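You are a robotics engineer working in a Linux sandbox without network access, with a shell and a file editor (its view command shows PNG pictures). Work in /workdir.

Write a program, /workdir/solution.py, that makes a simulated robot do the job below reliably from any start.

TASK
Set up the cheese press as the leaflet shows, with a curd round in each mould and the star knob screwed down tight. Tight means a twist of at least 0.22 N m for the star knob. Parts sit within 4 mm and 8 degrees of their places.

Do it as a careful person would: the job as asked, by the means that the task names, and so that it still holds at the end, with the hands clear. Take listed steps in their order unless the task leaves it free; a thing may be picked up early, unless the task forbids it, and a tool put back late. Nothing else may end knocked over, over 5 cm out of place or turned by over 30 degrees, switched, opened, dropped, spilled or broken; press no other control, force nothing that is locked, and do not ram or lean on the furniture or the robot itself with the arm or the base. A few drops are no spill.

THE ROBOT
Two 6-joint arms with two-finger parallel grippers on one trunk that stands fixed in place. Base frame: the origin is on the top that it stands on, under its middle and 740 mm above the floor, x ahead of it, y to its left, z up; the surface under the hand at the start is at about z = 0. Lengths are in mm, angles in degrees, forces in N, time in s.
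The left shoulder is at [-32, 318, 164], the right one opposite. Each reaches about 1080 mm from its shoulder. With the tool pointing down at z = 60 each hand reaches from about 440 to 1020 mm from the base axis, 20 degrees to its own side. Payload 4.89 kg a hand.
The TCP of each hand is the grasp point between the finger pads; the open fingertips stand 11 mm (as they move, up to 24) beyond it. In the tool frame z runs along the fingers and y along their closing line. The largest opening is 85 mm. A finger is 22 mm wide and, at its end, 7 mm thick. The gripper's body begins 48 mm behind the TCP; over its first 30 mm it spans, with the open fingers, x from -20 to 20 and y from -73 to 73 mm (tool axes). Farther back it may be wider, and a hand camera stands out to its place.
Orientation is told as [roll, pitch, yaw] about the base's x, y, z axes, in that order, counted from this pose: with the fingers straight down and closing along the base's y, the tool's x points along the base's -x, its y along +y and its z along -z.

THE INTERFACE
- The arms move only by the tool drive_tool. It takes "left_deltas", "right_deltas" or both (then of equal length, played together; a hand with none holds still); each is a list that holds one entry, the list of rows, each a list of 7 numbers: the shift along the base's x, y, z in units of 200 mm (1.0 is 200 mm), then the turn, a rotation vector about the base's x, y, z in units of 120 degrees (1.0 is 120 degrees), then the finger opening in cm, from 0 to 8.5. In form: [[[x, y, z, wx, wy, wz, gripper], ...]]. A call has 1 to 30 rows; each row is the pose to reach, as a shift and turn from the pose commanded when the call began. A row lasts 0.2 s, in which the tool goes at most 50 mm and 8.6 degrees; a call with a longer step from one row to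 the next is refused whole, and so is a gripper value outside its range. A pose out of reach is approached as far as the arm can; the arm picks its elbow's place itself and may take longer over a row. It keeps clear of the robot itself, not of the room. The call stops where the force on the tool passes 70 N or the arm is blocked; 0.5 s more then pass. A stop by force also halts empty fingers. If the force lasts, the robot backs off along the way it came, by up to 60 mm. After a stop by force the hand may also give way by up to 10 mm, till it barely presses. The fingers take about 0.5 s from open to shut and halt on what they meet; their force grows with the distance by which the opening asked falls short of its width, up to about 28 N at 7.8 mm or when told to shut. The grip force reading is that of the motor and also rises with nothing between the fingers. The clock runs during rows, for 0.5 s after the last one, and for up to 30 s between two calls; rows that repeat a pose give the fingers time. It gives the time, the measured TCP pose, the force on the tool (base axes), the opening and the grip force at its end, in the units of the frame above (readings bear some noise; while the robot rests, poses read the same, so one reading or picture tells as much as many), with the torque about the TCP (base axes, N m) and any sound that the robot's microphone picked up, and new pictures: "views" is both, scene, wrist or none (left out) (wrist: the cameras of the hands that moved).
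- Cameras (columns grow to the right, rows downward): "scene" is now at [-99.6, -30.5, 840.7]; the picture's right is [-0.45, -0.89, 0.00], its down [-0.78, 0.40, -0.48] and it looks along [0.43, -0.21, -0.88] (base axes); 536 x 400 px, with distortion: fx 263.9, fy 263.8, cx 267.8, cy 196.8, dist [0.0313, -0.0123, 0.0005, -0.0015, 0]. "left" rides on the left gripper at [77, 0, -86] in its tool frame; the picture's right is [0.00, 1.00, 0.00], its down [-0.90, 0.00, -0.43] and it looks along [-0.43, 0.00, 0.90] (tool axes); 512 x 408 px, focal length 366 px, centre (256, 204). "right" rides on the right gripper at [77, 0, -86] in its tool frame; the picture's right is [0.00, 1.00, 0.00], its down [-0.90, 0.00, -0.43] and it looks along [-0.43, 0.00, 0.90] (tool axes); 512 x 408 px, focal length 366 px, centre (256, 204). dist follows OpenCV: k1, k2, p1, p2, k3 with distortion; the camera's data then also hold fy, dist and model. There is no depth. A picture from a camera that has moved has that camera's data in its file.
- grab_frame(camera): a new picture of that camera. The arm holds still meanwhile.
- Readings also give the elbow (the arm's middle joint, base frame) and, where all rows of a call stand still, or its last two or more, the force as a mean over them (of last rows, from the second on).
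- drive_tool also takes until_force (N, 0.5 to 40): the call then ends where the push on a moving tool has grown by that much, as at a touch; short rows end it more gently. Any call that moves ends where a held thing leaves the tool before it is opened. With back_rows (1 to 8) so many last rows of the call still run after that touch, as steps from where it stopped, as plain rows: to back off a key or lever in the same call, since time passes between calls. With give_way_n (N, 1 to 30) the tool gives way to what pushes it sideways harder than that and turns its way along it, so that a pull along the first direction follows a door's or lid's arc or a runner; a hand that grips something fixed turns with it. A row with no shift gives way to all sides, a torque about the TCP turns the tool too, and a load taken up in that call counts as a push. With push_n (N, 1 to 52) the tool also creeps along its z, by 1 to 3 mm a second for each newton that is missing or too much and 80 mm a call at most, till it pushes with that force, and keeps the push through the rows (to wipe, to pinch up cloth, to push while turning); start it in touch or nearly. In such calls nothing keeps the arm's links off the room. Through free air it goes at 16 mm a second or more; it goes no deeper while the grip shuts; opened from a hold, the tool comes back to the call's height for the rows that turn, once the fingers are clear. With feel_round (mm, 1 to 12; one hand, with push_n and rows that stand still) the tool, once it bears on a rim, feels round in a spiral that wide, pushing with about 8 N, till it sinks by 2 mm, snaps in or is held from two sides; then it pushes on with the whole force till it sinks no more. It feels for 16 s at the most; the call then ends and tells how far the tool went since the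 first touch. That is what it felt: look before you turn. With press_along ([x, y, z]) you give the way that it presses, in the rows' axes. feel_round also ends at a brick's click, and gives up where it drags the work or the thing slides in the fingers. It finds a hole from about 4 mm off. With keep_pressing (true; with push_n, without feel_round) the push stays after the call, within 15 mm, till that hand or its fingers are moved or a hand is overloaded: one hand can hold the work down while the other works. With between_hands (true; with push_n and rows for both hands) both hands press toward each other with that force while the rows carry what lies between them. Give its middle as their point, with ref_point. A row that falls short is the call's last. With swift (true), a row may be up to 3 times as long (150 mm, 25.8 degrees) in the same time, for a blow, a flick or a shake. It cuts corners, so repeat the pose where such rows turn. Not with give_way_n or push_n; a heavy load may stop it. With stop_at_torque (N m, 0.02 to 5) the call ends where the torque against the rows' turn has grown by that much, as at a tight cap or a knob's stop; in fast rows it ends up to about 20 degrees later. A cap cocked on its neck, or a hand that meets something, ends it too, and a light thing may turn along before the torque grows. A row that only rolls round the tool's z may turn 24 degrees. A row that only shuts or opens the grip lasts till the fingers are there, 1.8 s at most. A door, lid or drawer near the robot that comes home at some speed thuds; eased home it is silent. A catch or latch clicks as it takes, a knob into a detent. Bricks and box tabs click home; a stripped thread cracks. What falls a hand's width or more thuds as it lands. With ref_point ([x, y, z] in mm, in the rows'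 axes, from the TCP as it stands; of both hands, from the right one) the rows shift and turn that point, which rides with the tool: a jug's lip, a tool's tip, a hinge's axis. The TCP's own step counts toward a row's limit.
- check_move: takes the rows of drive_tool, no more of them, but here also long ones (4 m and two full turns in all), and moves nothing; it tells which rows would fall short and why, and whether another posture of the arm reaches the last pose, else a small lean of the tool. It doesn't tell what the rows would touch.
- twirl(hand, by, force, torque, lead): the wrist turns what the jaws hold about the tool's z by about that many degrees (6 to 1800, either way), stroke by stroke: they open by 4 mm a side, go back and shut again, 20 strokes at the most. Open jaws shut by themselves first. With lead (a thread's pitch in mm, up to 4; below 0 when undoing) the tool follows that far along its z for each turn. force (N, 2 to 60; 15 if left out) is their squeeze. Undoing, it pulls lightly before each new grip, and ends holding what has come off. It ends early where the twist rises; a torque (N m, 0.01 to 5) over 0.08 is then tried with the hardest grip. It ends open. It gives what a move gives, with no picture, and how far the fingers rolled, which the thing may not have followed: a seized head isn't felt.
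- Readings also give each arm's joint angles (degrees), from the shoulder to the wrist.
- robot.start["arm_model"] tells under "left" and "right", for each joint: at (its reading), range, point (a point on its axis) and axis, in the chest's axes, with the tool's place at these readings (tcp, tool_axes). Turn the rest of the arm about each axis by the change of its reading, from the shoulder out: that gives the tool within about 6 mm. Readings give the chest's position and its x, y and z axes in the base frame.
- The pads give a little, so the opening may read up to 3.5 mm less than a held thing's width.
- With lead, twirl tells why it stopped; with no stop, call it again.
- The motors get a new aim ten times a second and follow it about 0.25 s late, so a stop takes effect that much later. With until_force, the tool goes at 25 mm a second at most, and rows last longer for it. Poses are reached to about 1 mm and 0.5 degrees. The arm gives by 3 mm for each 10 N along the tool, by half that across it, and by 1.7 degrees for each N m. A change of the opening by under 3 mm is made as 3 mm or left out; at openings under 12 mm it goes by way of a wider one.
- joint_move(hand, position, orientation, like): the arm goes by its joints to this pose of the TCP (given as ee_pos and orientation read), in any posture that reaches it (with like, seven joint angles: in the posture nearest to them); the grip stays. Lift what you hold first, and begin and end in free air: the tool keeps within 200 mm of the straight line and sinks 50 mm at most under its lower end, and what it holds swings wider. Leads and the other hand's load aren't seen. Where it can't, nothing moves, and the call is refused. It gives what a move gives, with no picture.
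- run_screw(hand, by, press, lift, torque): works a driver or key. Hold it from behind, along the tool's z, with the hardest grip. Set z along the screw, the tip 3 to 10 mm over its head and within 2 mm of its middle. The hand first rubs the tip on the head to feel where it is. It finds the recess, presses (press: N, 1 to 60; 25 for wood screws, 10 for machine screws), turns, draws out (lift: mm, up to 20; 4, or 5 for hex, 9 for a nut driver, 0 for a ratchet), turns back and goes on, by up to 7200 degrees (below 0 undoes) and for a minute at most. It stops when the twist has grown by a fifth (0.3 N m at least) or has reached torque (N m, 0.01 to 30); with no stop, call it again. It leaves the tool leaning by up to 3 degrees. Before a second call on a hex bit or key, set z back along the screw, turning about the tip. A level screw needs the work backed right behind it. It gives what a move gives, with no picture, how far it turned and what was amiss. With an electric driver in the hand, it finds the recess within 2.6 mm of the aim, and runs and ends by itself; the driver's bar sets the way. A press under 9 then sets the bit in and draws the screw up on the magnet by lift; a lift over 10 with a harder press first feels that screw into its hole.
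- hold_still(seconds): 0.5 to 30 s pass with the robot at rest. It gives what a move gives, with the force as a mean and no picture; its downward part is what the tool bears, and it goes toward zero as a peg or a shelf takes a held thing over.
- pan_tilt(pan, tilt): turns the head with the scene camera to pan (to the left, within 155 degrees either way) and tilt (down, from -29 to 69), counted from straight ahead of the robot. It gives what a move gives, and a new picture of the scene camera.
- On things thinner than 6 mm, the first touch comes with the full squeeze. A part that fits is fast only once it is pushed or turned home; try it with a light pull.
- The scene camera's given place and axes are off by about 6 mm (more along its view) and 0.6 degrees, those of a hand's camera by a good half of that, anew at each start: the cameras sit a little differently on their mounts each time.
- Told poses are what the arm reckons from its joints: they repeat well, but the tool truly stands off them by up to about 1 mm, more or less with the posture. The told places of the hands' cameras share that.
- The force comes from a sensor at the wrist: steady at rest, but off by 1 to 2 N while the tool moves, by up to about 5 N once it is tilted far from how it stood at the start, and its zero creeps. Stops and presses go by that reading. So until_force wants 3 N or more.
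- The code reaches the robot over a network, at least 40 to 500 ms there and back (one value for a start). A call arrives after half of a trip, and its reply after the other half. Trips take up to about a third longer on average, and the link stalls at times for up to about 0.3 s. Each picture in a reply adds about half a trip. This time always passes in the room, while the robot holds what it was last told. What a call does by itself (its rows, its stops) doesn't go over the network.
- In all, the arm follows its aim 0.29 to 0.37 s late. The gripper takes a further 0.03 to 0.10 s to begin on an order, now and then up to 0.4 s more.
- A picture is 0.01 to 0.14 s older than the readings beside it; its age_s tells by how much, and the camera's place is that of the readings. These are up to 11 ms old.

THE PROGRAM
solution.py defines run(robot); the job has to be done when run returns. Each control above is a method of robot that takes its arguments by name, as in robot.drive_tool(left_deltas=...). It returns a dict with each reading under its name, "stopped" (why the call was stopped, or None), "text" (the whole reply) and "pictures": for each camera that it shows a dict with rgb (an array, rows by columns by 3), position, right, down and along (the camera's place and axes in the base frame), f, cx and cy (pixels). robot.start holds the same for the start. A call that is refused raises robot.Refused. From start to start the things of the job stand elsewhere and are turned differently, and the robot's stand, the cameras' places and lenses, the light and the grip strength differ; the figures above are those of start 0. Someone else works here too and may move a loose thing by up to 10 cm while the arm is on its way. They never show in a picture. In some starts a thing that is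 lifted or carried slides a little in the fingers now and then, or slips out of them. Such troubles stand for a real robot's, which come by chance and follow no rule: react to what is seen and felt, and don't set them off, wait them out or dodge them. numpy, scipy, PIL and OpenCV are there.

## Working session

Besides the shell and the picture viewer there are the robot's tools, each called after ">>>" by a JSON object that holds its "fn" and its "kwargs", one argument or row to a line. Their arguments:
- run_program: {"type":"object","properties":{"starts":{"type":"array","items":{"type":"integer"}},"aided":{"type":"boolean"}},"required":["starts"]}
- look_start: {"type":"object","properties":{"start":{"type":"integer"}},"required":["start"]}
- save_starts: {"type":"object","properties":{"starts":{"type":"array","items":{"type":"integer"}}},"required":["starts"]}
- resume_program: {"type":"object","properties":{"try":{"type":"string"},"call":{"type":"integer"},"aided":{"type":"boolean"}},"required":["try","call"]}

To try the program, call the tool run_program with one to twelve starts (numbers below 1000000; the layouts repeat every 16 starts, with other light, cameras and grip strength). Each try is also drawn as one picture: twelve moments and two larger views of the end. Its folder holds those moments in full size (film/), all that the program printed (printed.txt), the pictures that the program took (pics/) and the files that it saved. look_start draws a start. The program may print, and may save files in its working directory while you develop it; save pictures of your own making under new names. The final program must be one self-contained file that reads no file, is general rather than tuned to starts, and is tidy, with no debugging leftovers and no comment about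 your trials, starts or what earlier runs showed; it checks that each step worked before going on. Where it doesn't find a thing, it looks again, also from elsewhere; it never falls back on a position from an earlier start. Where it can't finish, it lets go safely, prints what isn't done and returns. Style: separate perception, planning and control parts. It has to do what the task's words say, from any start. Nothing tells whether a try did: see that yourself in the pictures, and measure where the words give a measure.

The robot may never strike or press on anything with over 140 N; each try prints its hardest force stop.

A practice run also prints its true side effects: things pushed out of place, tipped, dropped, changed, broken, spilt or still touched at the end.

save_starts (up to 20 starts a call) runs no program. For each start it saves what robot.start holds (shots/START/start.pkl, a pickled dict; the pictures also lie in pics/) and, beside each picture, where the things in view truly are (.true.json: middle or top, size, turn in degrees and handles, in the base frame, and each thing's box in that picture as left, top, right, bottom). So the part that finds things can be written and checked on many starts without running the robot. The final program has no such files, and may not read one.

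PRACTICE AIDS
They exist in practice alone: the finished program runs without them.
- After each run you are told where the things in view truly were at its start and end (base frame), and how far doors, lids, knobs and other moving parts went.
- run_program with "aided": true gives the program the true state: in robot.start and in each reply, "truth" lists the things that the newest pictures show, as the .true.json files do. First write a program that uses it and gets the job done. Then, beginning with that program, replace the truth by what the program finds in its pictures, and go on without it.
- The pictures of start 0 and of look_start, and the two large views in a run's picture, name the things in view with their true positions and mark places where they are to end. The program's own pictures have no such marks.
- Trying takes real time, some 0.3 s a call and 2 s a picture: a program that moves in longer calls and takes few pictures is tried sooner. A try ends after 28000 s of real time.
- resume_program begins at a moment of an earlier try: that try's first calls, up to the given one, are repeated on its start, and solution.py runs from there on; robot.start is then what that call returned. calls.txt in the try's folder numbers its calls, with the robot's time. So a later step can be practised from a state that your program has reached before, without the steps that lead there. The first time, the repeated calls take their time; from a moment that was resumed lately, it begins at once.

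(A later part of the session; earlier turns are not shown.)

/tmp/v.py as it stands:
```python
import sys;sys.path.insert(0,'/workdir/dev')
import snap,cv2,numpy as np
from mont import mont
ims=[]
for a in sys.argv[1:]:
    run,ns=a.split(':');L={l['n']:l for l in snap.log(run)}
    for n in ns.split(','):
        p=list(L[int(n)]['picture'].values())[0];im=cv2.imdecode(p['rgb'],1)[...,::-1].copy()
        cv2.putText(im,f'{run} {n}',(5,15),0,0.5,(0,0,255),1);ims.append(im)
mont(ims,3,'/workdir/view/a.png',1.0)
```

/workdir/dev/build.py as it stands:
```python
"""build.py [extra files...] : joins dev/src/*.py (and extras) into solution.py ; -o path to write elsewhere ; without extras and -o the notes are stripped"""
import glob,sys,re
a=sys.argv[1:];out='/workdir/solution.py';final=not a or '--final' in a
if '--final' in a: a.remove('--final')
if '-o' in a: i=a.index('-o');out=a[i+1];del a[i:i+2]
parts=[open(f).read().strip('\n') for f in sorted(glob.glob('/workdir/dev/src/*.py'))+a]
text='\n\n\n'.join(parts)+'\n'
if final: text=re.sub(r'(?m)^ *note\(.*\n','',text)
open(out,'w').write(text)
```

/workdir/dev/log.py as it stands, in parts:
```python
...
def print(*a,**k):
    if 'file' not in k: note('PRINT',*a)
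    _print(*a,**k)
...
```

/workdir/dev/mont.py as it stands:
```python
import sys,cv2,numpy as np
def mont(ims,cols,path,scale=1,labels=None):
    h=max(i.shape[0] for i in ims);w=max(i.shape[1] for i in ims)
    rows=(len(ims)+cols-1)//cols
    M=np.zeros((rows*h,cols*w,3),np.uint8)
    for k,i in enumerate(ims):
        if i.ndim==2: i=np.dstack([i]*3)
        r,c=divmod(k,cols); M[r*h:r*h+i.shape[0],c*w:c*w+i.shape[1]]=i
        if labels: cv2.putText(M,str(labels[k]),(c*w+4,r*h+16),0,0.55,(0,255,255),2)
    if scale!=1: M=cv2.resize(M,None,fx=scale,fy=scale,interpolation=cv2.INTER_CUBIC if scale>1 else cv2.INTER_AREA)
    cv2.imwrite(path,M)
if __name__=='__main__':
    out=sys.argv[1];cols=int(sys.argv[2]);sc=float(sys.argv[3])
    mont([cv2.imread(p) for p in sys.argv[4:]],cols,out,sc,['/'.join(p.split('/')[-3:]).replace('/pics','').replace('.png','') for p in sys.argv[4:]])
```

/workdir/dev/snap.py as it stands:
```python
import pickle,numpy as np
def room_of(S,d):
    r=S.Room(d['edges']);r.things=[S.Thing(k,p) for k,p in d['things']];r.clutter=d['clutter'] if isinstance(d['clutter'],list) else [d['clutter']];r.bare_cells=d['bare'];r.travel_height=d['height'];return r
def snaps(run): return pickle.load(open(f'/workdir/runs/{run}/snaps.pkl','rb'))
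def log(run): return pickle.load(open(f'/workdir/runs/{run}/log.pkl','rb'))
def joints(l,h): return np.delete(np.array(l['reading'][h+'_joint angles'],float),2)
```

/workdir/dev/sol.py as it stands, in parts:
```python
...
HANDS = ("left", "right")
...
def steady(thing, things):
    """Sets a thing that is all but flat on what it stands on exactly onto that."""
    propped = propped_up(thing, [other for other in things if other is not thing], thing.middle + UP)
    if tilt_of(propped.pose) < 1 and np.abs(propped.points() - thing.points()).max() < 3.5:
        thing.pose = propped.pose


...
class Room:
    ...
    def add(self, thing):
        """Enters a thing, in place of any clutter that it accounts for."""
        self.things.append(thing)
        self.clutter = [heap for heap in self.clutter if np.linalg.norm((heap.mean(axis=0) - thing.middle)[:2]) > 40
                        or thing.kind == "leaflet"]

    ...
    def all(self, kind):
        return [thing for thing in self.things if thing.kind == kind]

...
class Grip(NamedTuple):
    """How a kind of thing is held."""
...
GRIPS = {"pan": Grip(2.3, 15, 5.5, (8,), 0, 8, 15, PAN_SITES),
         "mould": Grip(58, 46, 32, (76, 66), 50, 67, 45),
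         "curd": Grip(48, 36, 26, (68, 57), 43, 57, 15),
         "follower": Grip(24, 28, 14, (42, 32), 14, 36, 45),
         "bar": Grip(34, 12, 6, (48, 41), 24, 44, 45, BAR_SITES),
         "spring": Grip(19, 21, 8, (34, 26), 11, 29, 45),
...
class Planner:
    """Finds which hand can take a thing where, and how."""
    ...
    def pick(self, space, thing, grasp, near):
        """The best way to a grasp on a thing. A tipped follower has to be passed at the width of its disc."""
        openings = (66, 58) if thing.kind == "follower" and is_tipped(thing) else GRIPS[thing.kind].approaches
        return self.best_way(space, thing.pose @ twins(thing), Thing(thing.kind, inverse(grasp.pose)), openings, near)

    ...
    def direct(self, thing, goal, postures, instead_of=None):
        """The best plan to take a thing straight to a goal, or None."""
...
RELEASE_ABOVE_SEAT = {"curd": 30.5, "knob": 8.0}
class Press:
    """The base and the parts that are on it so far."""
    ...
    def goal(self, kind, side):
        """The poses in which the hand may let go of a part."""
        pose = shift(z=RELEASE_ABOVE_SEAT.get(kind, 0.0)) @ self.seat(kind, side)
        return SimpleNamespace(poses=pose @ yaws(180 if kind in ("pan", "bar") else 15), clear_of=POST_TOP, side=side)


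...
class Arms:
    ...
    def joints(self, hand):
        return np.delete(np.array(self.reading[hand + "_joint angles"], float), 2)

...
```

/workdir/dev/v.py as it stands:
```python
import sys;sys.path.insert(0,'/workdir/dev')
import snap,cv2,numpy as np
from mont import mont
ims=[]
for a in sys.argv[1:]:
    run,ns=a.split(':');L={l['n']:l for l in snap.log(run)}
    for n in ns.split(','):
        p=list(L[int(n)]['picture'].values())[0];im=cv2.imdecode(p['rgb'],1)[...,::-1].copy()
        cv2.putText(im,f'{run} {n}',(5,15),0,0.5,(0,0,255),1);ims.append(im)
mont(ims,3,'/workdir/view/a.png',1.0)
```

```bash
cd /workdir/dev; cut -c1-190 ../runs/059_start121/notes.txt | grep -v "rest \|locate" | head -64
```

```text
None STEP curd
None plan curd right 0 -1 30 64
152@394 hover curd 4.2 [ 451.3 -460.3   -0.2] 0.0
154@400        feel {'until_force': 5.0} z 47.7 F [-0.2, 0.1, 0.7] T [-0.03, -0.03, 0.01] w 67.9 0.1  
155@400 down 0.74 [-0.1 -0.3  0.4]
156@402        grip {} z 47.7 F [-0.3, 0.3, 0.6] T [-0.06, -0.05, 0.01] w 52.1 0.0  
157@404        grip {} z 47.7 F [-0.2, 0.1, 0.6] T [-0.03, -0.03, 0.0] w 49.3 0.1  
158@405        grip {} z 47.8 F [-0.2, 0.5, 0.7] T [-0.06, -0.03, 0.0] w 46.5 0.6  
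159@406        grip {} z 48.0 F [-0.1, 0.3, 1.2] T [-0.05, 0.01, 0.0] w 44.0 1.4  
160@408        grip {} z 46.9 F [0.1, 0.0, 0.2] T [-0.03, 0.02, 0.02] w 44.0 1.4 stopped in row 3 (right hand): the held thing left the tool; the commanded pose is now the measured one 
161@409        grip {} z 46.9 F [0.1, 0.3, 0.1] T [-0.05, 0.03, 0.0] w 44.0 1.0  
163@411 held [0.54, 0.54, 0.54, 0.54] 44 0.54 [ 0.6  0.2 -1.1] [ 0.1  0.2 -0. ] 44.0
165@416 held [0.61, 0.53, 0.61, 0.53] 30 0.61 [ 0.2 -0.7 -0.1] [-0.  0.  0.] 43.7
165@416 guide mould 0.93 [-1.1 -0.   0. ]
167@423        feel {'until_force': 5.0} z 141.7 F [0.5, 0.3, -0.6] T [-0.05, 0.07, 0.01] w 44.0 1.0  
168@423 held [0.74, 0.63, 0.73, 0.63] 6 0.74 [-0.  -0.1 -0. ] [-0.  0.  0.] 44.0
170@428        feel {'until_force': 4.5} z 122.8 F [0.7, -0.2, -0.4] T [0.03, 0.11, 0.0] w 44.0 1.6  
170@428 lowered 43.5 0.5
171@429        feel {'until_force': 8.0} z 118.8 F [0.4, 0.2, -0.4] T [-0.03, 0.06, 0.0] w 44.0 1.2  
171@429 lowered 40.5 -0.5
172@431        feel {'until_force': 4.5} z 109.4 F [0.1, 0.3, -0.3] T [-0.06, 0.02, 0.0] w 43.7 1.7  
172@431 lowered 30.5 0.1
173@432        grip {} z 109.4 F [0.1, 0.5, 0.2] T [-0.08, 0.02, 0.0] w 56.7 0.1  
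175@435 placed 1 0.69 [ 0.1  0.3 -0.3] [ 0.2  0.1 -0. ] [0.93]
175@435 STEP curd
175@435 plan curd left -15 1 10 31
178@446 hover curd 1.7 [ 205.7 -433.4    4.1] 12.5
180@452        feel {'until_force': 5.0} z 53.0 F [0.6, 0.2, -0.1] T [-0.03, 0.1, 0.01] w 67.3 0.1  
181@452 down 0.78 [-0.3  0.2  1.1]
182@454        grip {} z 53.1 F [0.5, 0.5, 0.0] T [-0.06, 0.09, 0.01] w 52.4 0.0  
183@455        grip {} z 53.0 F [0.7, 0.4, 0.1] T [-0.06, 0.11, 0.01] w 49.3 0.0  
184@456        grip {} z 53.3 F [0.6, 0.4, 0.1] T [-0.09, 0.1, 0.01] w 45.3 7.5  
185@457        grip {} z 53.4 F [0.3, 0.4, 1.5] T [-0.02, 0.13, 0.0] w 43.7 1.7  
186@459        grip {} z 53.2 F [0.6, 0.3, 0.9] T [-0.04, 0.13, 0.0] w 43.7 2.6  
188@460 held [0.7, 0.6, 0.7, 0.6] 6 0.7 [-1.3  0.9  0.2] [-0.  0.  0.] 43.1
189@466        play {} z 232.2 F [0.2, 0.0, -1.4] T [0.01, 0.0, -0.01] w 43.1 1.5 stopped in row 18 (left hand): the held thing left the tool; the commanded pose is now the measured one 
189@466 PRINT Setback: the left arm was stopped: stopped in row 18 (left hand): the held thing left the tool; the commanded pose is now the measured one.
190@466 held [0.4, 0.47, 0.52, 0.59] 30 0.66 [-1.9 -1.4  3.6] [ 0.3 -1.5 -0.1] 43.1
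192@469 held [0.72, 0.64, 0.72, 0.64] 6 0.72 [ 0.5 -0.3 -0. ] [ 0.1 -0.  -0. ] 43.1
192@469 guide mould 0.94 [-0.2 -0.6  0. ]
194@476        feel {'until_force': 5.0} z 147.3 F [0.6, 0.4, -1.1] T [-0.07, 0.08, 0.04] w 43.1 1.3  
195@476 held [0.78, 0.71, 0.78, 0.71] 6 0.78 [0.1 0.1 0.1] [ 0.1 -0.  -0. ] 43.1
197@481        feel {'until_force': 4.5} z 128.3 F [0.7, 0.4, -0.7] T [-0.06, 0.12, 0.0] w 43.1 1.9  
197@481 lowered 43.5 0.1
198@482        feel {'until_force': 8.0} z 125.4 F [0.4, 0.3, -1.2] T [-0.05, 0.09, 0.02] w 43.1 1.8  
198@482 lowered 40.5 0.2
199@484        feel {'until_force': 4.5} z 115.4 F [0.9, 0.0, -1.1] T [-0.03, 0.11, 0.03] w 43.1 1.8  
199@484 lowered 30.5 0.2
200@486        grip {} z 114.2 F [0.6, 0.0, -0.2] T [-0.02, 0.09, 0.0] w 57.4 0.1  
202@489 placed 1 0.66 [-0.3  0.2 -0.7] [ 0.1  0.5 -0. ] [0.94]
202@489 STEP follower
202@489 plan follower left 0 1 30 74
204@493 hover follower 0.9 [ 423.1 -112.     0.4] 0.0
206@499        feel {'until_force': 5.0} z 38.5 F [0.6, 0.4, -0.1] T [-0.07, 0.09, 0.01] w 42.5 0.0  
207@499 down 0.8 [-0.1  0.1  0.8]
208@501        grip {} z 38.8 F [0.4, 0.6, 0.9] T [-0.08, 0.05, 0.01] w 23.6 27.0  
210@503 held [0.74, 0.69, 0.74, 0.7] 6 0.74 [ 0.1 -0.7 -0.1] [0. 0. 0.] 23.6
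212@506 held [0.75, 0.7, 0.75, 0.7] 6 0.75 [-0.5  0.  -0.1] [-0.  0. -0.] 23.6
212@506 guide mould 0.95 [ 0.1 -0.  -0.3]
214@513        feel {'until_force': 5.0} z 133.2 F [0.6, 0.4, -0.3] T [-0.06, 0.1, 0.01] w 23.6 26.2  
215@513 held [0.73, 0.71, 0.73, 0.71] 6 0.73 [ 0.2 -0.1 -0.1] [-0.  0. -0.] 23.6
217@517        feel {'until_force': 4.5} z 116.2 F [0.6, 0.2, 1.1] T [-0.03, 0.16, 0.01] w 23.6 27.1  
217@517 lowered 0.0 1.2
218@519        feel {'until_force': 4.5} z 113.2 F [0.5, 0.2, 2.5] T [0.03, 0.13, 0.01] w 23.6 27.2  
```

```bash
cd /workdir/dev; export OMP_NUM_THREADS=1 OPENBLAS_NUM_THREADS=1; cat > t54.py <<'EOF'
import sys,glob,os,snap,numpy as np,sol as S
from sol import *
S.note=lambda *a:None
seen=set()
for d in sorted(glob.glob('/workdir/runs/05[2348]_start*'),reverse=True):
    run=os.path.basename(d);lay=int(run.split('start')[1])%16
    if lay in seen or lay%2!=int(sys.argv[1]): continue
    sn=snap.snaps(run);ks=sorted(sn)
    if len(ks)<5: continue
    seen.add(lay);dd=sn[ks[3]];room=snap.room_of(S,dd);press=Press();press.base=room.all('base')[0];press.parts={k:room.things[i] for k,i in dd['parts'].items()}
    L=snap.log(run);l=[l for l in L if l['n']<=ks[3]][-1];post={h:snap.joints(l,h) for h in HANDS};out=[]
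    for t in room.all('curd'):
        steady(t,room.things);r=[]
        for g,rel in ((Grip(48,42,36,(68,57),43,57,15),20.5),(Grip(48,36,26,(68,57),43,57,15),30.5)):
            GRIPS['curd']=g;RELEASE_ABOVE_SEAT['curd']=rel;pl=Planner(room)
            ps=[pl.direct(t,press.goal('curd',s),post) for s in (-1,1)]
            r.append([p and (round(p.merit),round(p.pick.gap)) for p in ps])
        out.append(r)
    print(run,lay,out,flush=True)
EOF
python3 t54.py 0 > /tmp/b0.txt 2>&1 & python3 t54.py 1 > /tmp/b1.txt 2>&1; wait; cat /tmp/b0.txt /tmp/b1.txt
```

```text
058_start122 10 [[[(67, 11), (66, 11)], [(67, 12), (65, 12)]], [[(69, 30), (69, 30)], [(69, 30), (69, 30)]]]
058_start120 8 [[[(74, 19), (73, 19)], [(74, 19), (73, 19)]], [[(68, 12), (66, 12)], [(68, 12), (66, 12)]]]
058_start116 4 [[[(63, 30), (61, 30)], [(63, 30), (61, 30)]], [[(47, 6), (45, 6)], [(47, 6), (45, 6)]]]
058_start114 2 [[[(61, 30), (59, 30)], [(60, 30), (59, 30)]], [[(50, 30), (46, 30)], [(49, 30), (45, 30)]]]
054_start142 14 [[[(39, 11), (36, 11)], [(39, 11), (37, 11)]], [[(61, 30), (60, 30)], [(61, 27), (60, 27)]]]
054_start128 0 [[[(60, 12), (58, 12)], [(60, 12), (58, 12)]], [[(58, 30), (58, 30)], [(58, 30), (58, 30)]]]
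053_start150 6 [[[(60, 14), (60, 14)], [(60, 14), (60, 14)]], [[(57, 30), (56, 30)], [(57, 30), (56, 30)]]]
053_start124 12 [[[(73, 13), (71, 13)], [(73, 13), (71, 13)]], [[(54, 8), (53, 8)], [(54, 8), (53, 8)]]]
058_start123 11 [[[(43, 30), (41, 30)], [(43, 30), (41, 30)]], [[(45, 30), (42, 30)], [(45, 30), (42, 30)]]]
058_start121 9 [[[(64, 30), (62, 30)], [(64, 30), (62, 30)]], [[(37, 11), (34, 11)], [(39, 10), (36, 10)]]]
058_start117 5 [[[(65, 30), (64, 30)], [(65, 30), (63, 30)]], [[(68, 30), (66, 30)], [(68, 30), (66, 30)]]]
058_start113 1 [[[(51, 9), (49, 9)], [(51, 9), (49, 9)]], [[(62, 12), (60, 12)], [(62, 12), (60, 12)]]]
054_start141 13 [[[(59, 12), (58, 12)], [(59, 12), (58, 12)]], [[(46, 9), (45, 9)], [(46, 9), (45, 9)]]]
054_start131 3 [[[(70, 30), (68, 30)], [(70, 30), (68, 30)]], [[(63, 30), (61, 30)], [(63, 30), (61, 30)]]]
053_start119 7 [[[(63, 30), (62, 30)], [(63, 30), (62, 30)]], [[(71, 30), (69, 30)], [(71, 30), (69, 30)]]]
052_start111 15 [[[(74, 30), (73, 30)], [(74, 30), (73, 30)]], [[(64, 30), (62, 30)], [(64, 30), (62, 30)]]]
```

```bash
cd /workdir/dev; python3 build.py log.py; grep -c "_prepare\|_step2" ../solution.py; rm -rf /tmp/src_060; cp -r src /tmp/src_060
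```

```text
0
```

>>> {"fn": "run_program", "kwargs": {
  "starts": [145,166,153,138,125,126,136,132]
}}

```text
start 145: the program ran to its end; ended at 970 s after 343 calls; force stops 0; side effects: none; picture: runs/060_start145/film.png
truly, at the start (base frame, mm): drip pan middle [32.0, -204.0, 12.0], turned -123.0 degrees; cheese mould middle [386.0, -204.0, 28.0], turned 121.0 degrees; curd round middle [394.0, -618.0, 26.0], turned 140.0 degrees; wooden follower middle [357.0, -455.0, 26.0], turned -46.0 degrees; cheese mould middle [230.0, -20.0, 28.0], turned 175.0 degrees; wooden follower middle [695.0, -275.0, 26.0], turned 32.0 degrees; press bar middle [358.0, -67.0, 8.0], turned -142.0 degrees; press spring middle [429.0, -102.0, 15.0], turned -50.0 degrees; thrust washer middle [523.0, -216.0, 5.0], turned 44.0 degrees; star knob middle [542.0, -562.0, 11.0], turned -142.0 degrees; cheese slate middle [313.0, -550.0, 3.0], turned -39.0 degrees; drying board middle [547.0, -400.0, 14.0], turned -45.0 degrees; leaflet middle [558.0, 143.0, 133.0], turned -33.0 degrees; press base middle [272.0, -294.0, 91.0], turned -45.0 degrees
truly, at the end (base frame, mm): drip pan middle [270.0, -295.0, 37.0], turned -47.0 degrees; cheese mould middle [305.0, -333.0, 57.0], turned 149.0 degrees; wooden follower middle [305.0, -332.0, 104.0], turned -2.0 degrees; cheese mould middle [234.0, -257.0, 57.0], turned -22.0 degrees; wooden follower middle [234.0, -256.0, 104.0], turned 40.0 degrees; press bar middle [271.0, -294.0, 120.0], turned 133.0 degrees; press spring middle [271.0, -292.0, 143.0], turned -99.0 degrees; thrust washer middle [271.0, -294.0, 163.0], turned 27.0 degrees; star knob middle [270.0, -294.0, 178.0], turned 139.0 degrees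; press base middle [270.0, -294.0, 91.0], turned -47.0 degrees; cheese slate middle [313.0, -550.0, 3.0], turned -39.0 degrees; drying board middle [547.0, -400.0, 14.0], turned -45.0 degrees
A rest was left out: there is no free way for the right arm.
A rest was left out: there is no free way for the right arm.
A rest was left out: there is no free way for the right arm.
Setback: the right arm was stopped: stopped in row 6 (right hand): the held thing left the tool; the commanded pose is now the measured one.
Setback: the follower has slipped out of the fingers.
The press is set up and its knob is tight.

start 166: the program ran to its end; ended at 921 s after 361 calls; force stops 0; side effects: none; picture: runs/060_start166/film.png
truly, at the start (base frame, mm): drip pan middle [13.0, -299.0, 12.0], turned 38.0 degrees; cheese mould middle [322.0, -46.0, 28.0], turned -60.0 degrees; curd round middle [440.0, -448.0, 26.0], turned 11.0 degrees; cheese mould middle [85.0, -79.0, 28.0], turned 178.0 degrees; curd round middle [451.0, -642.0, 23.0], turned 105.0 degrees; wooden follower middle [603.0, -582.0, 26.0], turned -12.0 degrees; press bar middle [378.0, -166.0, 8.0], turned -179.0 degrees; press spring middle [682.0, -437.0, 15.0], turned 81.0 degrees; thrust washer middle [576.0, -320.0, 5.0], turned -162.0 degrees; star knob middle [436.0, -291.0, 11.0], turned 27.0 degrees; leaflet middle [643.0, -59.0, 133.0], turned -59.0 degrees; cheese slate middle [442.0, -511.0, 3.0], turned -20.0 degrees; drying board middle [547.0, -400.0, 14.0], turned -45.0 degrees; press base middle [272.0, -294.0, 91.0], turned -45.0 degrees
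truly, at the end (base frame, mm): drip pan middle [270.0, -294.0, 37.0], turned 135.0 degrees; cheese mould middle [232.0, -257.0, 57.0], turned -26.0 degrees; wooden follower middle [232.0, -257.0, 104.0], turned 161.0 degrees; cheese mould middle [307.0, -330.0, 57.0], turned 87.0 degrees; wooden follower middle [307.0, -330.0, 104.0], turned 93.0 degrees; press bar middle [270.0, -293.0, 120.0], turned 136.0 degrees; star knob middle [271.0, -294.0, 178.0], turned -89.0 degrees; press base middle [271.0, -294.0, 91.0], turned -45.0 degrees; cheese slate middle [442.0, -511.0, 3.0], turned -20.0 degrees; drying board middle [547.0, -400.0, 14.0], turned -45.0 degrees
Setback: the left arm was stopped: stopped in row 6 (left hand): the held thing left the tool; the commanded pose is now the measured one.
Setback: the pan has slipped out of the fingers.
Setback: the right arm was stopped: stopped in row 6 (right hand): the held thing left the tool; the commanded pose is now the measured one.
Setback: the follower has slipped out of the fingers.
The press is set up and its knob is tight.

start 153: the program ran to its end; ended at 895 s after 345 calls; force stops 0; side effects: none; picture: runs/060_start153/film.png
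truly, at the start (base frame, mm): drip pan middle [51.0, -157.0, 12.0], turned 49.0 degrees; cheese mould middle [213.0, -22.0, 28.0], turned 42.0 degrees; curd round middle [453.0, -460.0, 23.0], turned -140.0 degrees; wooden follower middle [461.0, -216.0, 26.0], turned -70.0 degrees; cheese mould middle [238.0, 131.0, 28.0], turned -41.0 degrees; wooden follower middle [422.0, -111.0, 26.0], turned 70.0 degrees; press bar middle [352.0, 54.0, 8.0], turned 62.0 degrees; press spring middle [379.0, -550.0, 15.0], turned -110.0 degrees; thrust washer middle [389.0, -53.0, 5.0], turned 56.0 degrees; star knob middle [572.0, -326.0, 19.0], turned 9.0 degrees; leaflet middle [637.0, 80.0, 133.0], turned -45.0 degrees; press base middle [272.0, -223.0, 91.0], turned -45.0 degrees
truly, at the end (base frame, mm): drip pan middle [271.0, -225.0, 37.0], turned -46.0 degrees; cheese mould middle [307.0, -263.0, 57.0], turned -20.0 degrees; wooden follower middle [307.0, -263.0, 104.0], turned -118.0 degrees; cheese mould middle [236.0, -187.0, 57.0], turned 113.0 degrees; wooden follower middle [236.0, -188.0, 104.0], turned 54.0 degrees; press bar middle [271.0, -225.0, 120.0], turned -47.0 degrees; press spring middle [270.0, -223.0, 143.0], turned 10.0 degrees; thrust washer middle [270.0, -223.0, 163.0], turned -20.0 degrees; star knob middle [270.0, -224.0, 178.0], turned -115.0 degrees; press base middle [270.0, -224.0, 91.0], turned -46.0 degrees; cheese slate middle [257.0, -442.0, 3.0], turned -75.0 degrees
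Setback: the left arm was stopped: stopped in row 6 (left hand): the held thing left the tool; the commanded pose is now the measured one.
Setback: the bar has slipped out of the fingers.
The press is set up and its knob is tight.

start 138: the program ran to its end; ended at 874 s after 337 calls; force stops 0; side effects: none; picture: runs/060_start138/film.png
truly, at the start (base frame, mm): drip pan middle [25.0, 169.0, 12.0], turned -179.0 degrees; cheese mould middle [451.0, -135.0, 28.0], turned -152.0 degrees; curd round middle [246.0, -332.0, 27.0], turned 0.0 degrees; wooden follower middle [279.0, -220.0, 26.0], turned -90.0 degrees; cheese mould middle [327.0, 200.0, 28.0], turned -83.0 degrees; curd round middle [547.0, -311.0, 23.0], turned -106.0 degrees; wooden follower middle [-4.0, -181.0, 26.0], turned 55.0 degrees; press bar middle [355.0, -44.0, 8.0], turned -91.0 degrees; thrust washer middle [426.0, -337.0, 5.0], turned 5.0 degrees; star knob middle [251.0, -420.0, 11.0], turned -83.0 degrees; drying board middle [354.0, -320.0, 14.0], turned -90.0 degrees; leaflet middle [754.0, -12.0, 133.0], turned -85.0 degrees; press base middle [234.0, -50.0, 91.0], turned -90.0 degrees; cheese slate middle [194.0, -288.0, 3.0], turned -90.0 degrees
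truly, at the end (base frame, mm): drip pan middle [233.0, -50.0, 37.0], turned -90.0 degrees; cheese mould middle [234.0, -103.0, 57.0], turned -122.0 degrees; curd round middle [233.0, 2.0, 55.0], turned 79.0 degrees; wooden follower middle [234.0, -103.0, 104.0], turned -57.0 degrees; cheese mould middle [234.0, 1.0, 57.0], turned 158.0 degrees; wooden follower middle [234.0, 1.0, 104.0], turned -33.0 degrees; press bar middle [234.0, -50.0, 120.0], turned -90.0 degrees; press spring middle [236.0, -49.0, 143.0], turned 89.0 degrees; star knob middle [234.0, -49.0, 178.0], turned 172.0 degrees; press base middle [234.0, -49.0, 91.0], turned -90.0 degrees; cheese slate middle [194.0, -288.0, 3.0], turned -90.0 degrees; drying board middle [354.0, -320.0, 14.0], turned -90.0 degrees
A viewpoint was left out: the left arm did not get through.
Setback: the right arm was stopped: stopped in row 16 (right hand): the held thing left the tool; the commanded pose is now the measured one.
Setback: the follower is not between the fingers.
Setback: the spring is not between the fingers.
The press is set up and its knob is tight.

start 125: the program ran to its end; ended at 971 s after 338 calls; force stops 0; side effects: none; picture: runs/060_start125/film.png
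truly, at the start (base frame, mm): drip pan middle [5.0, -223.0, 12.0], turned 60.0 degrees; cheese mould middle [322.0, -92.0, 28.0], turned 39.0 degrees; curd round middle [382.0, -500.0, 29.0], turned -137.0 degrees; wooden follower middle [452.0, -227.0, 26.0], turned -55.0 degrees; cheese mould middle [165.0, -21.0, 28.0], turned -100.0 degrees; curd round middle [417.0, -565.0, 27.0], turned -10.0 degrees; wooden follower middle [597.0, -266.0, 26.0], turned 31.0 degrees; press bar middle [415.0, -133.0, 8.0], turned -114.0 degrees; press spring middle [535.0, -548.0, 15.0], turned -156.0 degrees; star knob middle [460.0, -346.0, 19.0], turned 63.0 degrees; leaflet middle [666.0, -4.0, 133.0], turned -58.0 degrees; cheese slate middle [413.0, -488.0, 3.0], turned -46.0 degrees; drying board middle [540.0, -385.0, 14.0], turned -38.0 degrees; press base middle [272.0, -294.0, 91.0], turned -45.0 degrees
truly, at the end (base frame, mm): drip pan middle [271.0, -293.0, 37.0], turned -45.0 degrees; cheese mould middle [235.0, -256.0, 57.0], turned -22.0 degrees; wooden follower middle [308.0, -329.0, 104.0], turned -42.0 degrees; cheese mould middle [308.0, -330.0, 57.0], turned -25.0 degrees; wooden follower middle [235.0, -255.0, 104.0], turned 50.0 degrees; press bar middle [271.0, -293.0, 120.0], turned -45.0 degrees; press spring middle [273.0, -293.0, 143.0], turned 160.0 degrees; thrust washer middle [272.0, -295.0, 163.0], turned 108.0 degrees; star knob middle [271.0, -294.0, 178.0], turned -63.0 degrees; press base middle [271.0, -294.0, 91.0], turned -45.0 degrees; cheese slate middle [413.0, -488.0, 3.0], turned -46.0 degrees; drying board middle [540.0, -385.0, 14.0], turned -38.0 degrees
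A rest was left out: there is no free way for the right arm.
A rest was left out: there is no free way for the right arm.
A rest was left out: there is no free way for the right arm.
A rest was left out: there is no free way for the right arm.
A rest was left out: there is no free way for the right arm.
A rest was left out: there is no free way for the right arm.
The press is set up and its knob is tight.

start 126: the program ran to its end; ended at 1384 s after 568 calls; force stops 0; side effects: none; picture: runs/060_start126/film.png
truly, at the start (base frame, mm): drip pan middle [206.0, 220.0, 12.0], turned -88.0 degrees; cheese mould middle [437.0, 268.0, 28.0], turned 53.0 degrees; curd round middle [286.0, -501.0, 23.0], turned -150.0 degrees; wooden follower middle [449.0, -284.0, 26.0], turned -44.0 degrees; cheese mould middle [49.0, 187.0, 28.0], turned -79.0 degrees; curd round middle [202.0, -437.0, 26.0], turned 34.0 degrees; wooden follower middle [422.0, -190.0, 26.0], turned 86.0 degrees; press bar middle [417.0, 26.0, 8.0], turned 34.0 degrees; press spring middle [276.0, -362.0, 9.0], turned 91.0 degrees; thrust washer middle [199.0, -315.0, 11.0], turned 29.0 degrees; star knob middle [28.0, -148.0, 11.0], turned -158.0 degrees; press base middle [234.0, -50.0, 91.0], turned -90.0 degrees; drying board middle [333.0, -311.0, 14.0], turned -90.0 degrees; leaflet middle [723.0, -71.0, 133.0], turned -70.0 degrees; cheese slate middle [212.0, -336.0, 3.0], turned -96.0 degrees
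truly, at the end (base frame, mm): drip pan middle [233.0, -51.0, 37.0], turned -90.0 degrees; cheese mould middle [232.0, -103.0, 57.0], turned -160.0 degrees; curd round middle [286.0, -501.0, 23.0], turned -150.0 degrees; wooden follower middle [449.0, -284.0, 26.0], turned -44.0 degrees; cheese mould middle [233.0, 0.0, 57.0], turned -13.0 degrees; curd round middle [202.0, -437.0, 26.0], turned 34.0 degrees; wooden follower middle [422.0, -190.0, 26.0], turned 86.0 degrees; press bar middle [417.0, 26.0, 8.0], turned 34.0 degrees; press spring middle [276.0, -362.0, 9.0], turned 91.0 degrees; thrust washer middle [199.0, -315.0, 11.0], turned 29.0 degrees
Setback: the left arm was stopped: stopped in row 6 (left hand): the held thing left the tool; the commanded pose is now the measured one.
Setback: the mould has slipped out of the fingers.
Setback: the right arm was stopped: stopped in row 6 (right hand): the held thing left the tool; the commanded pose is now the measured one.
Setback: the mould has slipped out of the fingers.
Setback: the right arm was stopped: stopped in row 6 (right hand): the held thing left the tool; the commanded pose is now the measured one.
Setback: the mould has slipped out of the fingers.
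Setback: the mould was not found.
Setback: the mould was not found.
Setback: the mould was not found.
Setback: the mould was not found.
Stopped: the mould could not be fitted. Not done: mould, curd, curd, follower, follower, bar, spring, washer, knob.

start 136: the program ran to its end; ended at 828 s after 323 calls; force stops 0; side effects: none; picture: runs/060_start136/film.png
truly, at the start (base frame, mm): drip pan middle [248.0, 253.0, 12.0], turned 4.0 degrees; cheese mould middle [238.0, 366.0, 28.0], turned 82.0 degrees; curd round middle [125.0, -177.0, 29.0], turned -91.0 degrees; wooden follower middle [102.0, 14.0, 26.0], turned -83.0 degrees; cheese mould middle [467.0, 245.0, 28.0], turned -91.0 degrees; curd round middle [105.0, 95.0, 23.0], turned 159.0 degrees; wooden follower middle [260.0, -179.0, 26.0], turned -89.0 degrees; press bar middle [436.0, 36.0, 8.0], turned -145.0 degrees; press spring middle [357.0, -85.0, 15.0], turned 29.0 degrees; thrust washer middle [525.0, -255.0, 5.0], turned 8.0 degrees; star knob middle [268.0, -306.0, 11.0], turned -139.0 degrees; leaflet middle [672.0, 103.0, 133.0], turned -78.0 degrees; drying board middle [354.0, -220.0, 14.0], turned -90.0 degrees; mortar middle [769.0, -545.0, 45.0], turned -20.0 degrees
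truly, at the end (base frame, mm): drip pan middle [233.0, 50.0, 37.0], turned -90.0 degrees; cheese mould middle [233.0, 102.0, 57.0], turned -173.0 degrees; curd round middle [234.0, -2.0, 55.0], turned -80.0 degrees; wooden follower middle [233.0, 101.0, 104.0], turned -69.0 degrees; cheese mould middle [233.0, -2.0, 57.0], turned -1.0 degrees; wooden follower middle [233.0, -2.0, 104.0], turned -74.0 degrees; press bar middle [234.0, 50.0, 120.0], turned -90.0 degrees; press spring middle [234.0, 52.0, 143.0], turned -31.0 degrees; star knob middle [234.0, 50.0, 178.0], turned 112.0 degrees; press base middle [234.0, 50.0, 91.0], turned -90.0 degrees; cheese slate middle [147.0, -193.0, 3.0], turned -100.0 degrees; drying board middle [354.0, -220.0, 14.0], turned -90.0 degrees
The press is set up and its knob is tight.

start 132: the program ran to its end; ended at 784 s after 329 calls; force stops 0; side effects: none; picture: runs/060_start132/film.png
truly, at the start (base frame, mm): drip pan middle [2.0, -222.0, 12.0], turned -95.0 degrees; cheese mould middle [197.0, -98.0, 28.0], turned -13.0 degrees; curd round middle [415.0, -482.0, 23.0], turned 100.0 degrees; wooden follower middle [510.0, -588.0, 26.0], turned 52.0 degrees; cheese mould middle [225.0, 15.0, 28.0], turned 166.0 degrees; curd round middle [273.0, -589.0, 29.0], turned 14.0 degrees; wooden follower middle [606.0, -307.0, 26.0], turned 175.0 degrees; press bar middle [378.0, -244.0, 8.0], turned -39.0 degrees; press spring middle [424.0, -160.0, 15.0], turned -94.0 degrees; thrust washer middle [458.0, -400.0, 5.0], turned 71.0 degrees; star knob middle [513.0, -333.0, 19.0], turned 140.0 degrees; leaflet middle [609.0, 33.0, 133.0], turned -60.0 degrees; cheese slate middle [277.0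, -535.0, 3.0], turned -54.0 degrees; press base middle [271.0, -294.0, 91.0], turned -45.0 degrees; drying board middle [568.0, -399.0, 14.0], turned -45.0 degrees
truly, at the end (base frame, mm): drip pan middle [270.0, -294.0, 37.0], turned 134.0 degrees; cheese mould middle [233.0, -256.0, 57.0], turned 17.0 degrees; curd round middle [304.0, -333.0, 55.0], turned 175.0 degrees; wooden follower middle [234.0, -256.0, 104.0], turned 81.0 degrees; cheese mould middle [305.0, -332.0, 57.0], turned -105.0 degrees; curd round middle [233.0, -256.0, 55.0], turned 124.0 degrees; wooden follower middle [306.0, -332.0, 104.0], turned -171.0 degrees; press bar middle [270.0, -295.0, 120.0], turned -47.0 degrees; press spring middle [270.0, -295.0, 143.0], turned -51.0 degrees; thrust washer middle [271.0, -295.0, 163.0], turned 178.0 degrees; star knob middle [270.0, -295.0, 178.0], turned 31.0 degrees; press base middle [270.0, -295.0, 91.0], turned -46.0 degrees; cheese slate middle [277.0, -535.0, 3.0], turned -54.0 degrees
Setback: the washer is not where it was seen.
The press is set up and its knob is tight.
```

```bash
cd /workdir/dev; awk '/STEP mould/{f=1} f' ../runs/060_start126/notes.txt | grep -v "rest \|text:" | cut -c1-210 | head -90
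```

```text
91@221 STEP mould
91@221 plan mould left 0 1 30 62
93@226 locate mould [[0.93, 0.93]]
93@226 hover mould 0.7 [435.4 266.5  -0.2] 0.0
95@232        feel {'until_force': 5.0} z 52.2 F [-0.8, 0.1, -0.1] T [-0.02, -0.12, 0.03] w 76.4 0.0  
96@232 down 0.77 [0.3 0.  0.1]
97@233        grip {} z 52.6 F [-1.6, -0.2, 2.8] T [0.03, -0.14, 0.02] w 57.3 26.4  
98@236        play {} z 144.7 F [-0.6, -0.1, -0.6] T [0.01, -0.07, -0.01] w 49.9 0.0 stopped in row 6 (left hand): the held thing left the tool; the commanded pose is now the measured one 
98@236 PRINT Setback: the left arm was stopped: stopped in row 6 (left hand): the held thing left the tool; the commanded pose is now the measured one.
100@236 held [0.06, -0.04, 0.07, 0.0] 80 0.07 [ 0.5 -0.5 -0. ] [ 0. -0. -0.] 49.9
101@239        grip {} z 145.5 F [-0.3, -0.2, -0.1] T [0.03, -0.02, -0.01] w 66.7 0.1  
101@239 PRINT Setback: the mould has slipped out of the fingers.
105@244 locate mould [[0.86, 0.86], [1.07, 0.86], [0.6, 0.44]]
105@244 find 150.0 left 2 []
105@244 plan mould right 0 1 30 60
109@261 locate mould [[0.92, 0.92]]
109@261 hover mould 1.4 [ 47.5 186.4  -0.1] 0.0
111@267        feel {'until_force': 5.0} z 51.1 F [-0.2, 0.0, 0.0] T [-0.02, -0.03, 0.0] w 75.9 0.0  
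112@267 down 0.7 [-0.1  0.5 -0.3]
113@269        grip {} z 51.7 F [-0.3, 0.3, 0.1] T [-0.07, -0.03, 0.0] w 58.0 33.7  
114@270        play {} z 137.0 F [-0.2, 0.1, -0.2] T [-0.06, -0.02, -0.02] w 49.9 0.1 stopped in row 6 (right hand): the held thing left the tool; the commanded pose is now the measured one 
114@270 PRINT Setback: the right arm was stopped: stopped in row 6 (right hand): the held thing left the tool; the commanded pose is now the measured one.
116@271 held [0.15, 0.06, 0.15, 0.07] 80 0.15 [-0.1 -0.2 -0. ] [ 0. -0. -0.] 49.9
117@274        grip {} z 145.7 F [-0.3, 0.0, -0.4] T [-0.03, -0.02, 0.01] w 66.7 0.0  
117@274 PRINT Setback: the mould has slipped out of the fingers.
121@280 locate mould [[0.96, 0.96]]
121@280 find 150.0 right 2 []
121@280 plan mould right 0 1 30 67
123@284 locate mould [[0.92, 0.92]]
123@284 hover mould 1.4 [ 60.4 201.3  -0.3] 0.0
125@289        feel {'until_force': 5.0} z 51.7 F [0.1, 0.2, 0.4] T [-0.1, 0.01, 0.02] w 75.9 0.0  
126@289 down 0.7 [ 0.1  0.4 -0. ]
127@291        grip {} z 52.0 F [-0.2, 0.0, 0.4] T [-0.07, -0.04, -0.01] w 57.3 27.1  
128@292        play {} z 145.4 F [-0.4, 0.1, -0.2] T [-0.04, -0.05, 0.0] w 48.8 0.1 stopped in row 6 (right hand): the held thing left the tool; the commanded pose is now the measured one 
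128@292 PRINT Setback: the right arm was stopped: stopped in row 6 (right hand): the held thing left the tool; the commanded pose is now the measured one.
130@293 held [0.15, 0.06, 0.14, 0.07] 80 0.15 [ 2.6 -2.  -0.2] [-0.  -0.3 -0. ] 48.8
131@296        grip {} z 145.1 F [-0.4, 0.2, -0.1] T [-0.06, -0.05, 0.0] w 66.7 0.2  
131@296 PRINT Setback: the mould has slipped out of the fingers.
135@301 locate mould [[0.95, 0.95]]
135@301 find 150.0 right 2 []
135@301 plan mould right 0 1 30 62
137@306 locate mould [[0.91, 0.91]]
137@306 hover mould 1.2 [ 50.  173.9  -0.2] 0.0
139@311        feel {'until_force': 5.0} z 51.0 F [-0.2, 0.1, 0.3] T [-0.05, -0.01, 0.01] w 75.9 0.0  
140@311 down 0.73 [-0.2  0.3 -0.3]
141@313        grip {} z 51.6 F [-0.4, -0.8, 3.0] T [0.02, -0.04, 0.01] w 58.0 33.0  
143@315 held [0.53, 0.44, 0.54, 0.61] 30 0.63 [ 0.2 -0.   1.3] [-0.1  0.  -0. ] 58.0
145@318 held [0.69, 0.59, 0.69, 0.59] 6 0.69 [-0.8  0.6  0.1] [-0.  0. -0.] 58.0
145@318 guide pan 0.85 [ 1.1 -0.3 -0.2]
147@327        feel {'until_force': 5.0} z 109.4 F [-0.3, 0.4, -0.9] T [-0.11, -0.05, 0.02] w 58.0 33.4  
148@328        feel {'until_force': 5.0} z 98.4 F [-0.3, 0.5, -0.8] T [-0.13, -0.05, 0.02] w 58.0 32.7  
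149@328 held [0.71, 0.59, 0.69, 0.6] 6 0.71 [-0.   0.3  0. ] [-0.  0. -0.] 58.0
151@332        feel {'until_force': 4.5} z 84.9 F [-0.3, 0.7, -1.2] T [-0.12, -0.05, 0.01] w 58.0 33.2 stopped in row 9 (right hand): the force on the tool changed by as much as was asked; the commanded pose no
151@332 lowered 0.0 3.7
152@332 held [0.61, 0.57, 0.61, 0.58] 30 0.61 [-0.2 -0.2 -0.1] [ 0.  -0.1  0. ] 58.0
153@334        feel {'until_force': 4.5} z 81.5 F [-0.3, 1.1, -0.9] T [-0.12, -0.07, 0.01] w 58.0 33.2  
153@334 lowered 0.0 0.4
154@335        feel {'until_force': 4.5} z 80.5 F [-0.4, -0.4, 2.3] T [-0.06, 0.03, 0.01] w 58.0 33.4  
154@335 lowered 0.0 -0.6
155@336        grip {} z 78.4 F [-0.1, 0.4, 0.5] T [-0.11, -0.02, 0.0] w 67.2 0.1  
157@339 placed 1 0.91 [-0.5 -0.3 -0.5] [-0.1 -0.1  0. ] [0.81]
157@339 STEP mould
157@339 plan mould left -45 -1 30 34
161@353 locate mould [[0.89, 0.89], [1.12, 0.89], [0.48, 0.33]]
161@353 hover mould 1.4 [335.5 176.3  30.3] 90.0
163@359        feel {'until_force': 5.0} z 37.2 F [-0.4, -0.5, -0.5] T [0.01, -0.06, 0.04] w 75.7 0.0  
164@359 down 0.85 [0.2 0.2 0.4]
165@360        grip {} z 37.6 F [-1.1, -0.6, 1.2] T [-0.06, -0.03, 0.05] w 57.5 30.3  
167@362 held [0.82, 0.74, 0.82, 0.73] 6 0.82 [-0.3 -0.2  0.8] [ 0.  -0.2 -0. ] 57.5
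169@368 held [0.71, 0.6, 0.72, 0.61] 6 0.75 [ 2.6 -0.5  1.4] [ 0.1  0.8 -0.1] 57.5
169@368 guide pan 0.7 [-1.3 -1.6 -0.1]
171@376        feel {'until_force': 5.0} z 113.4 F [1.2, 0.2, -0.3] T [-0.09, 0.23, 0.05] w 57.5 30.2  
172@377        feel {'until_force': 5.0} z 103.0 F [1.6, -0.3, -0.2] T [-0.03, 0.28, 0.11] w 57.5 30.1  
173@377 held [0.79, 0.7, 0.79, 0.7] 6 0.79 [-0.2 -0.   0.1] [-0.  0.  0.] 57.5
175@380        feel {'until_force': 4.5} z 85.2 F [0.9, -0.1, -0.5] T [-0.04, 0.18, 0.06] w 57.5 30.5  
175@380 lowered 0.0 -0.3
176@382        feel {'until_force': 4.5} z 83.8 F [0.6, 0.2, -0.5] T [-0.05, 0.17, 0.0] w 57.5 30.2  
176@382 lowered 0.0 -1.7
177@383        grip {} z 83.8 F [0.6, 0.2, 0.4] T [-0.05, 0.16, 0.0] w 67.2 0.0  
179@385 placed 1 0.0 [0. 0. 0.] [0. 0. 0.] [0.0]
185@399 placed 3 0.44 [-0.   0.8 -0. ] [ 0.1  0.3 -0. ] [0.98, 0.98, 0.98]
191@406 find 150.0 left 3 ['mould']
212@449 find 400.0 left 13 ['mould']
266@585 find inf left 36 ['mould']
276@616 find inf right 40 ['mould']
276@616 locate bar [[0.91, 0.91]]
276@616 locate follower [[0.83, 0.83], [0.88, 0.83], [0.93, 0.83]]
276@616 locate follower [[0.79, 0.79], [0.75, 0.79], [0.75, 0.79], [0.75, 0.79], [0.75, 0.79], [0.75, 0.79], [0.75, 0.79]]
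276@616 locate curd [[0.83, 0.83]]
276@616 locate curd [[0.82, 0.82], [0.87, 0.82], [0.92, 0.82], [0.87, 0.81], [0.87, 0.81], [0.87, 0.81], [0.87, 0.81], [0.87, 0.81], [0.87, 0.81]]
```

```bash
cd /workdir/dev; grep -n "placed\|locate base" ../runs/060_start126/notes.txt | cut -c1-200; python3 - <<'EOF'
import snap
L=snap.log('060_start126')
print([ (l['n']) for l in L if 170<l['n']<192 and l.get('picture')])
EOF
python3 v.py 060_start126:173,179,181,183,185
```

```text
22:91@221 placed 1 0.87 [-1.3  0.1 -0.3] [ 0.3  0.  -0.1] [0.99]
85:157@339 placed 1 0.91 [-0.5 -0.3 -0.5] [-0.1 -0.1  0. ] [0.81]
105:179@385 placed 1 0.0 [0. 0. 0.] [0. 0. 0.] [0.0]
106:185@399 placed 3 0.44 [-0.   0.8 -0. ] [ 0.1  0.3 -0. ] [0.98, 0.98, 0.98]
124:284@666 locate base [[0.85, 0.85]]
125:284@666 placed 3 0.48 [0.1 0.8 1.4] [-0.9  0.6  0. ] [0.99, 0.99, 0.98]
144:378@918 locate base [[0.86, 0.86]]
145:378@918 placed 3 0.52 [0.  1.  2.4] [-0.7  1.3  0. ] [0.98, 0.99, 0.98]
163:477@1175 locate base [[0.85, 0.85]]
164:477@1175 placed 3 0.49 [-0.   0.9  1.7] [-0.8  0.7  0. ] [0.98, 0.99, 0.99]
[173, 179, 181, 183, 185, 187, 189, 191]
```

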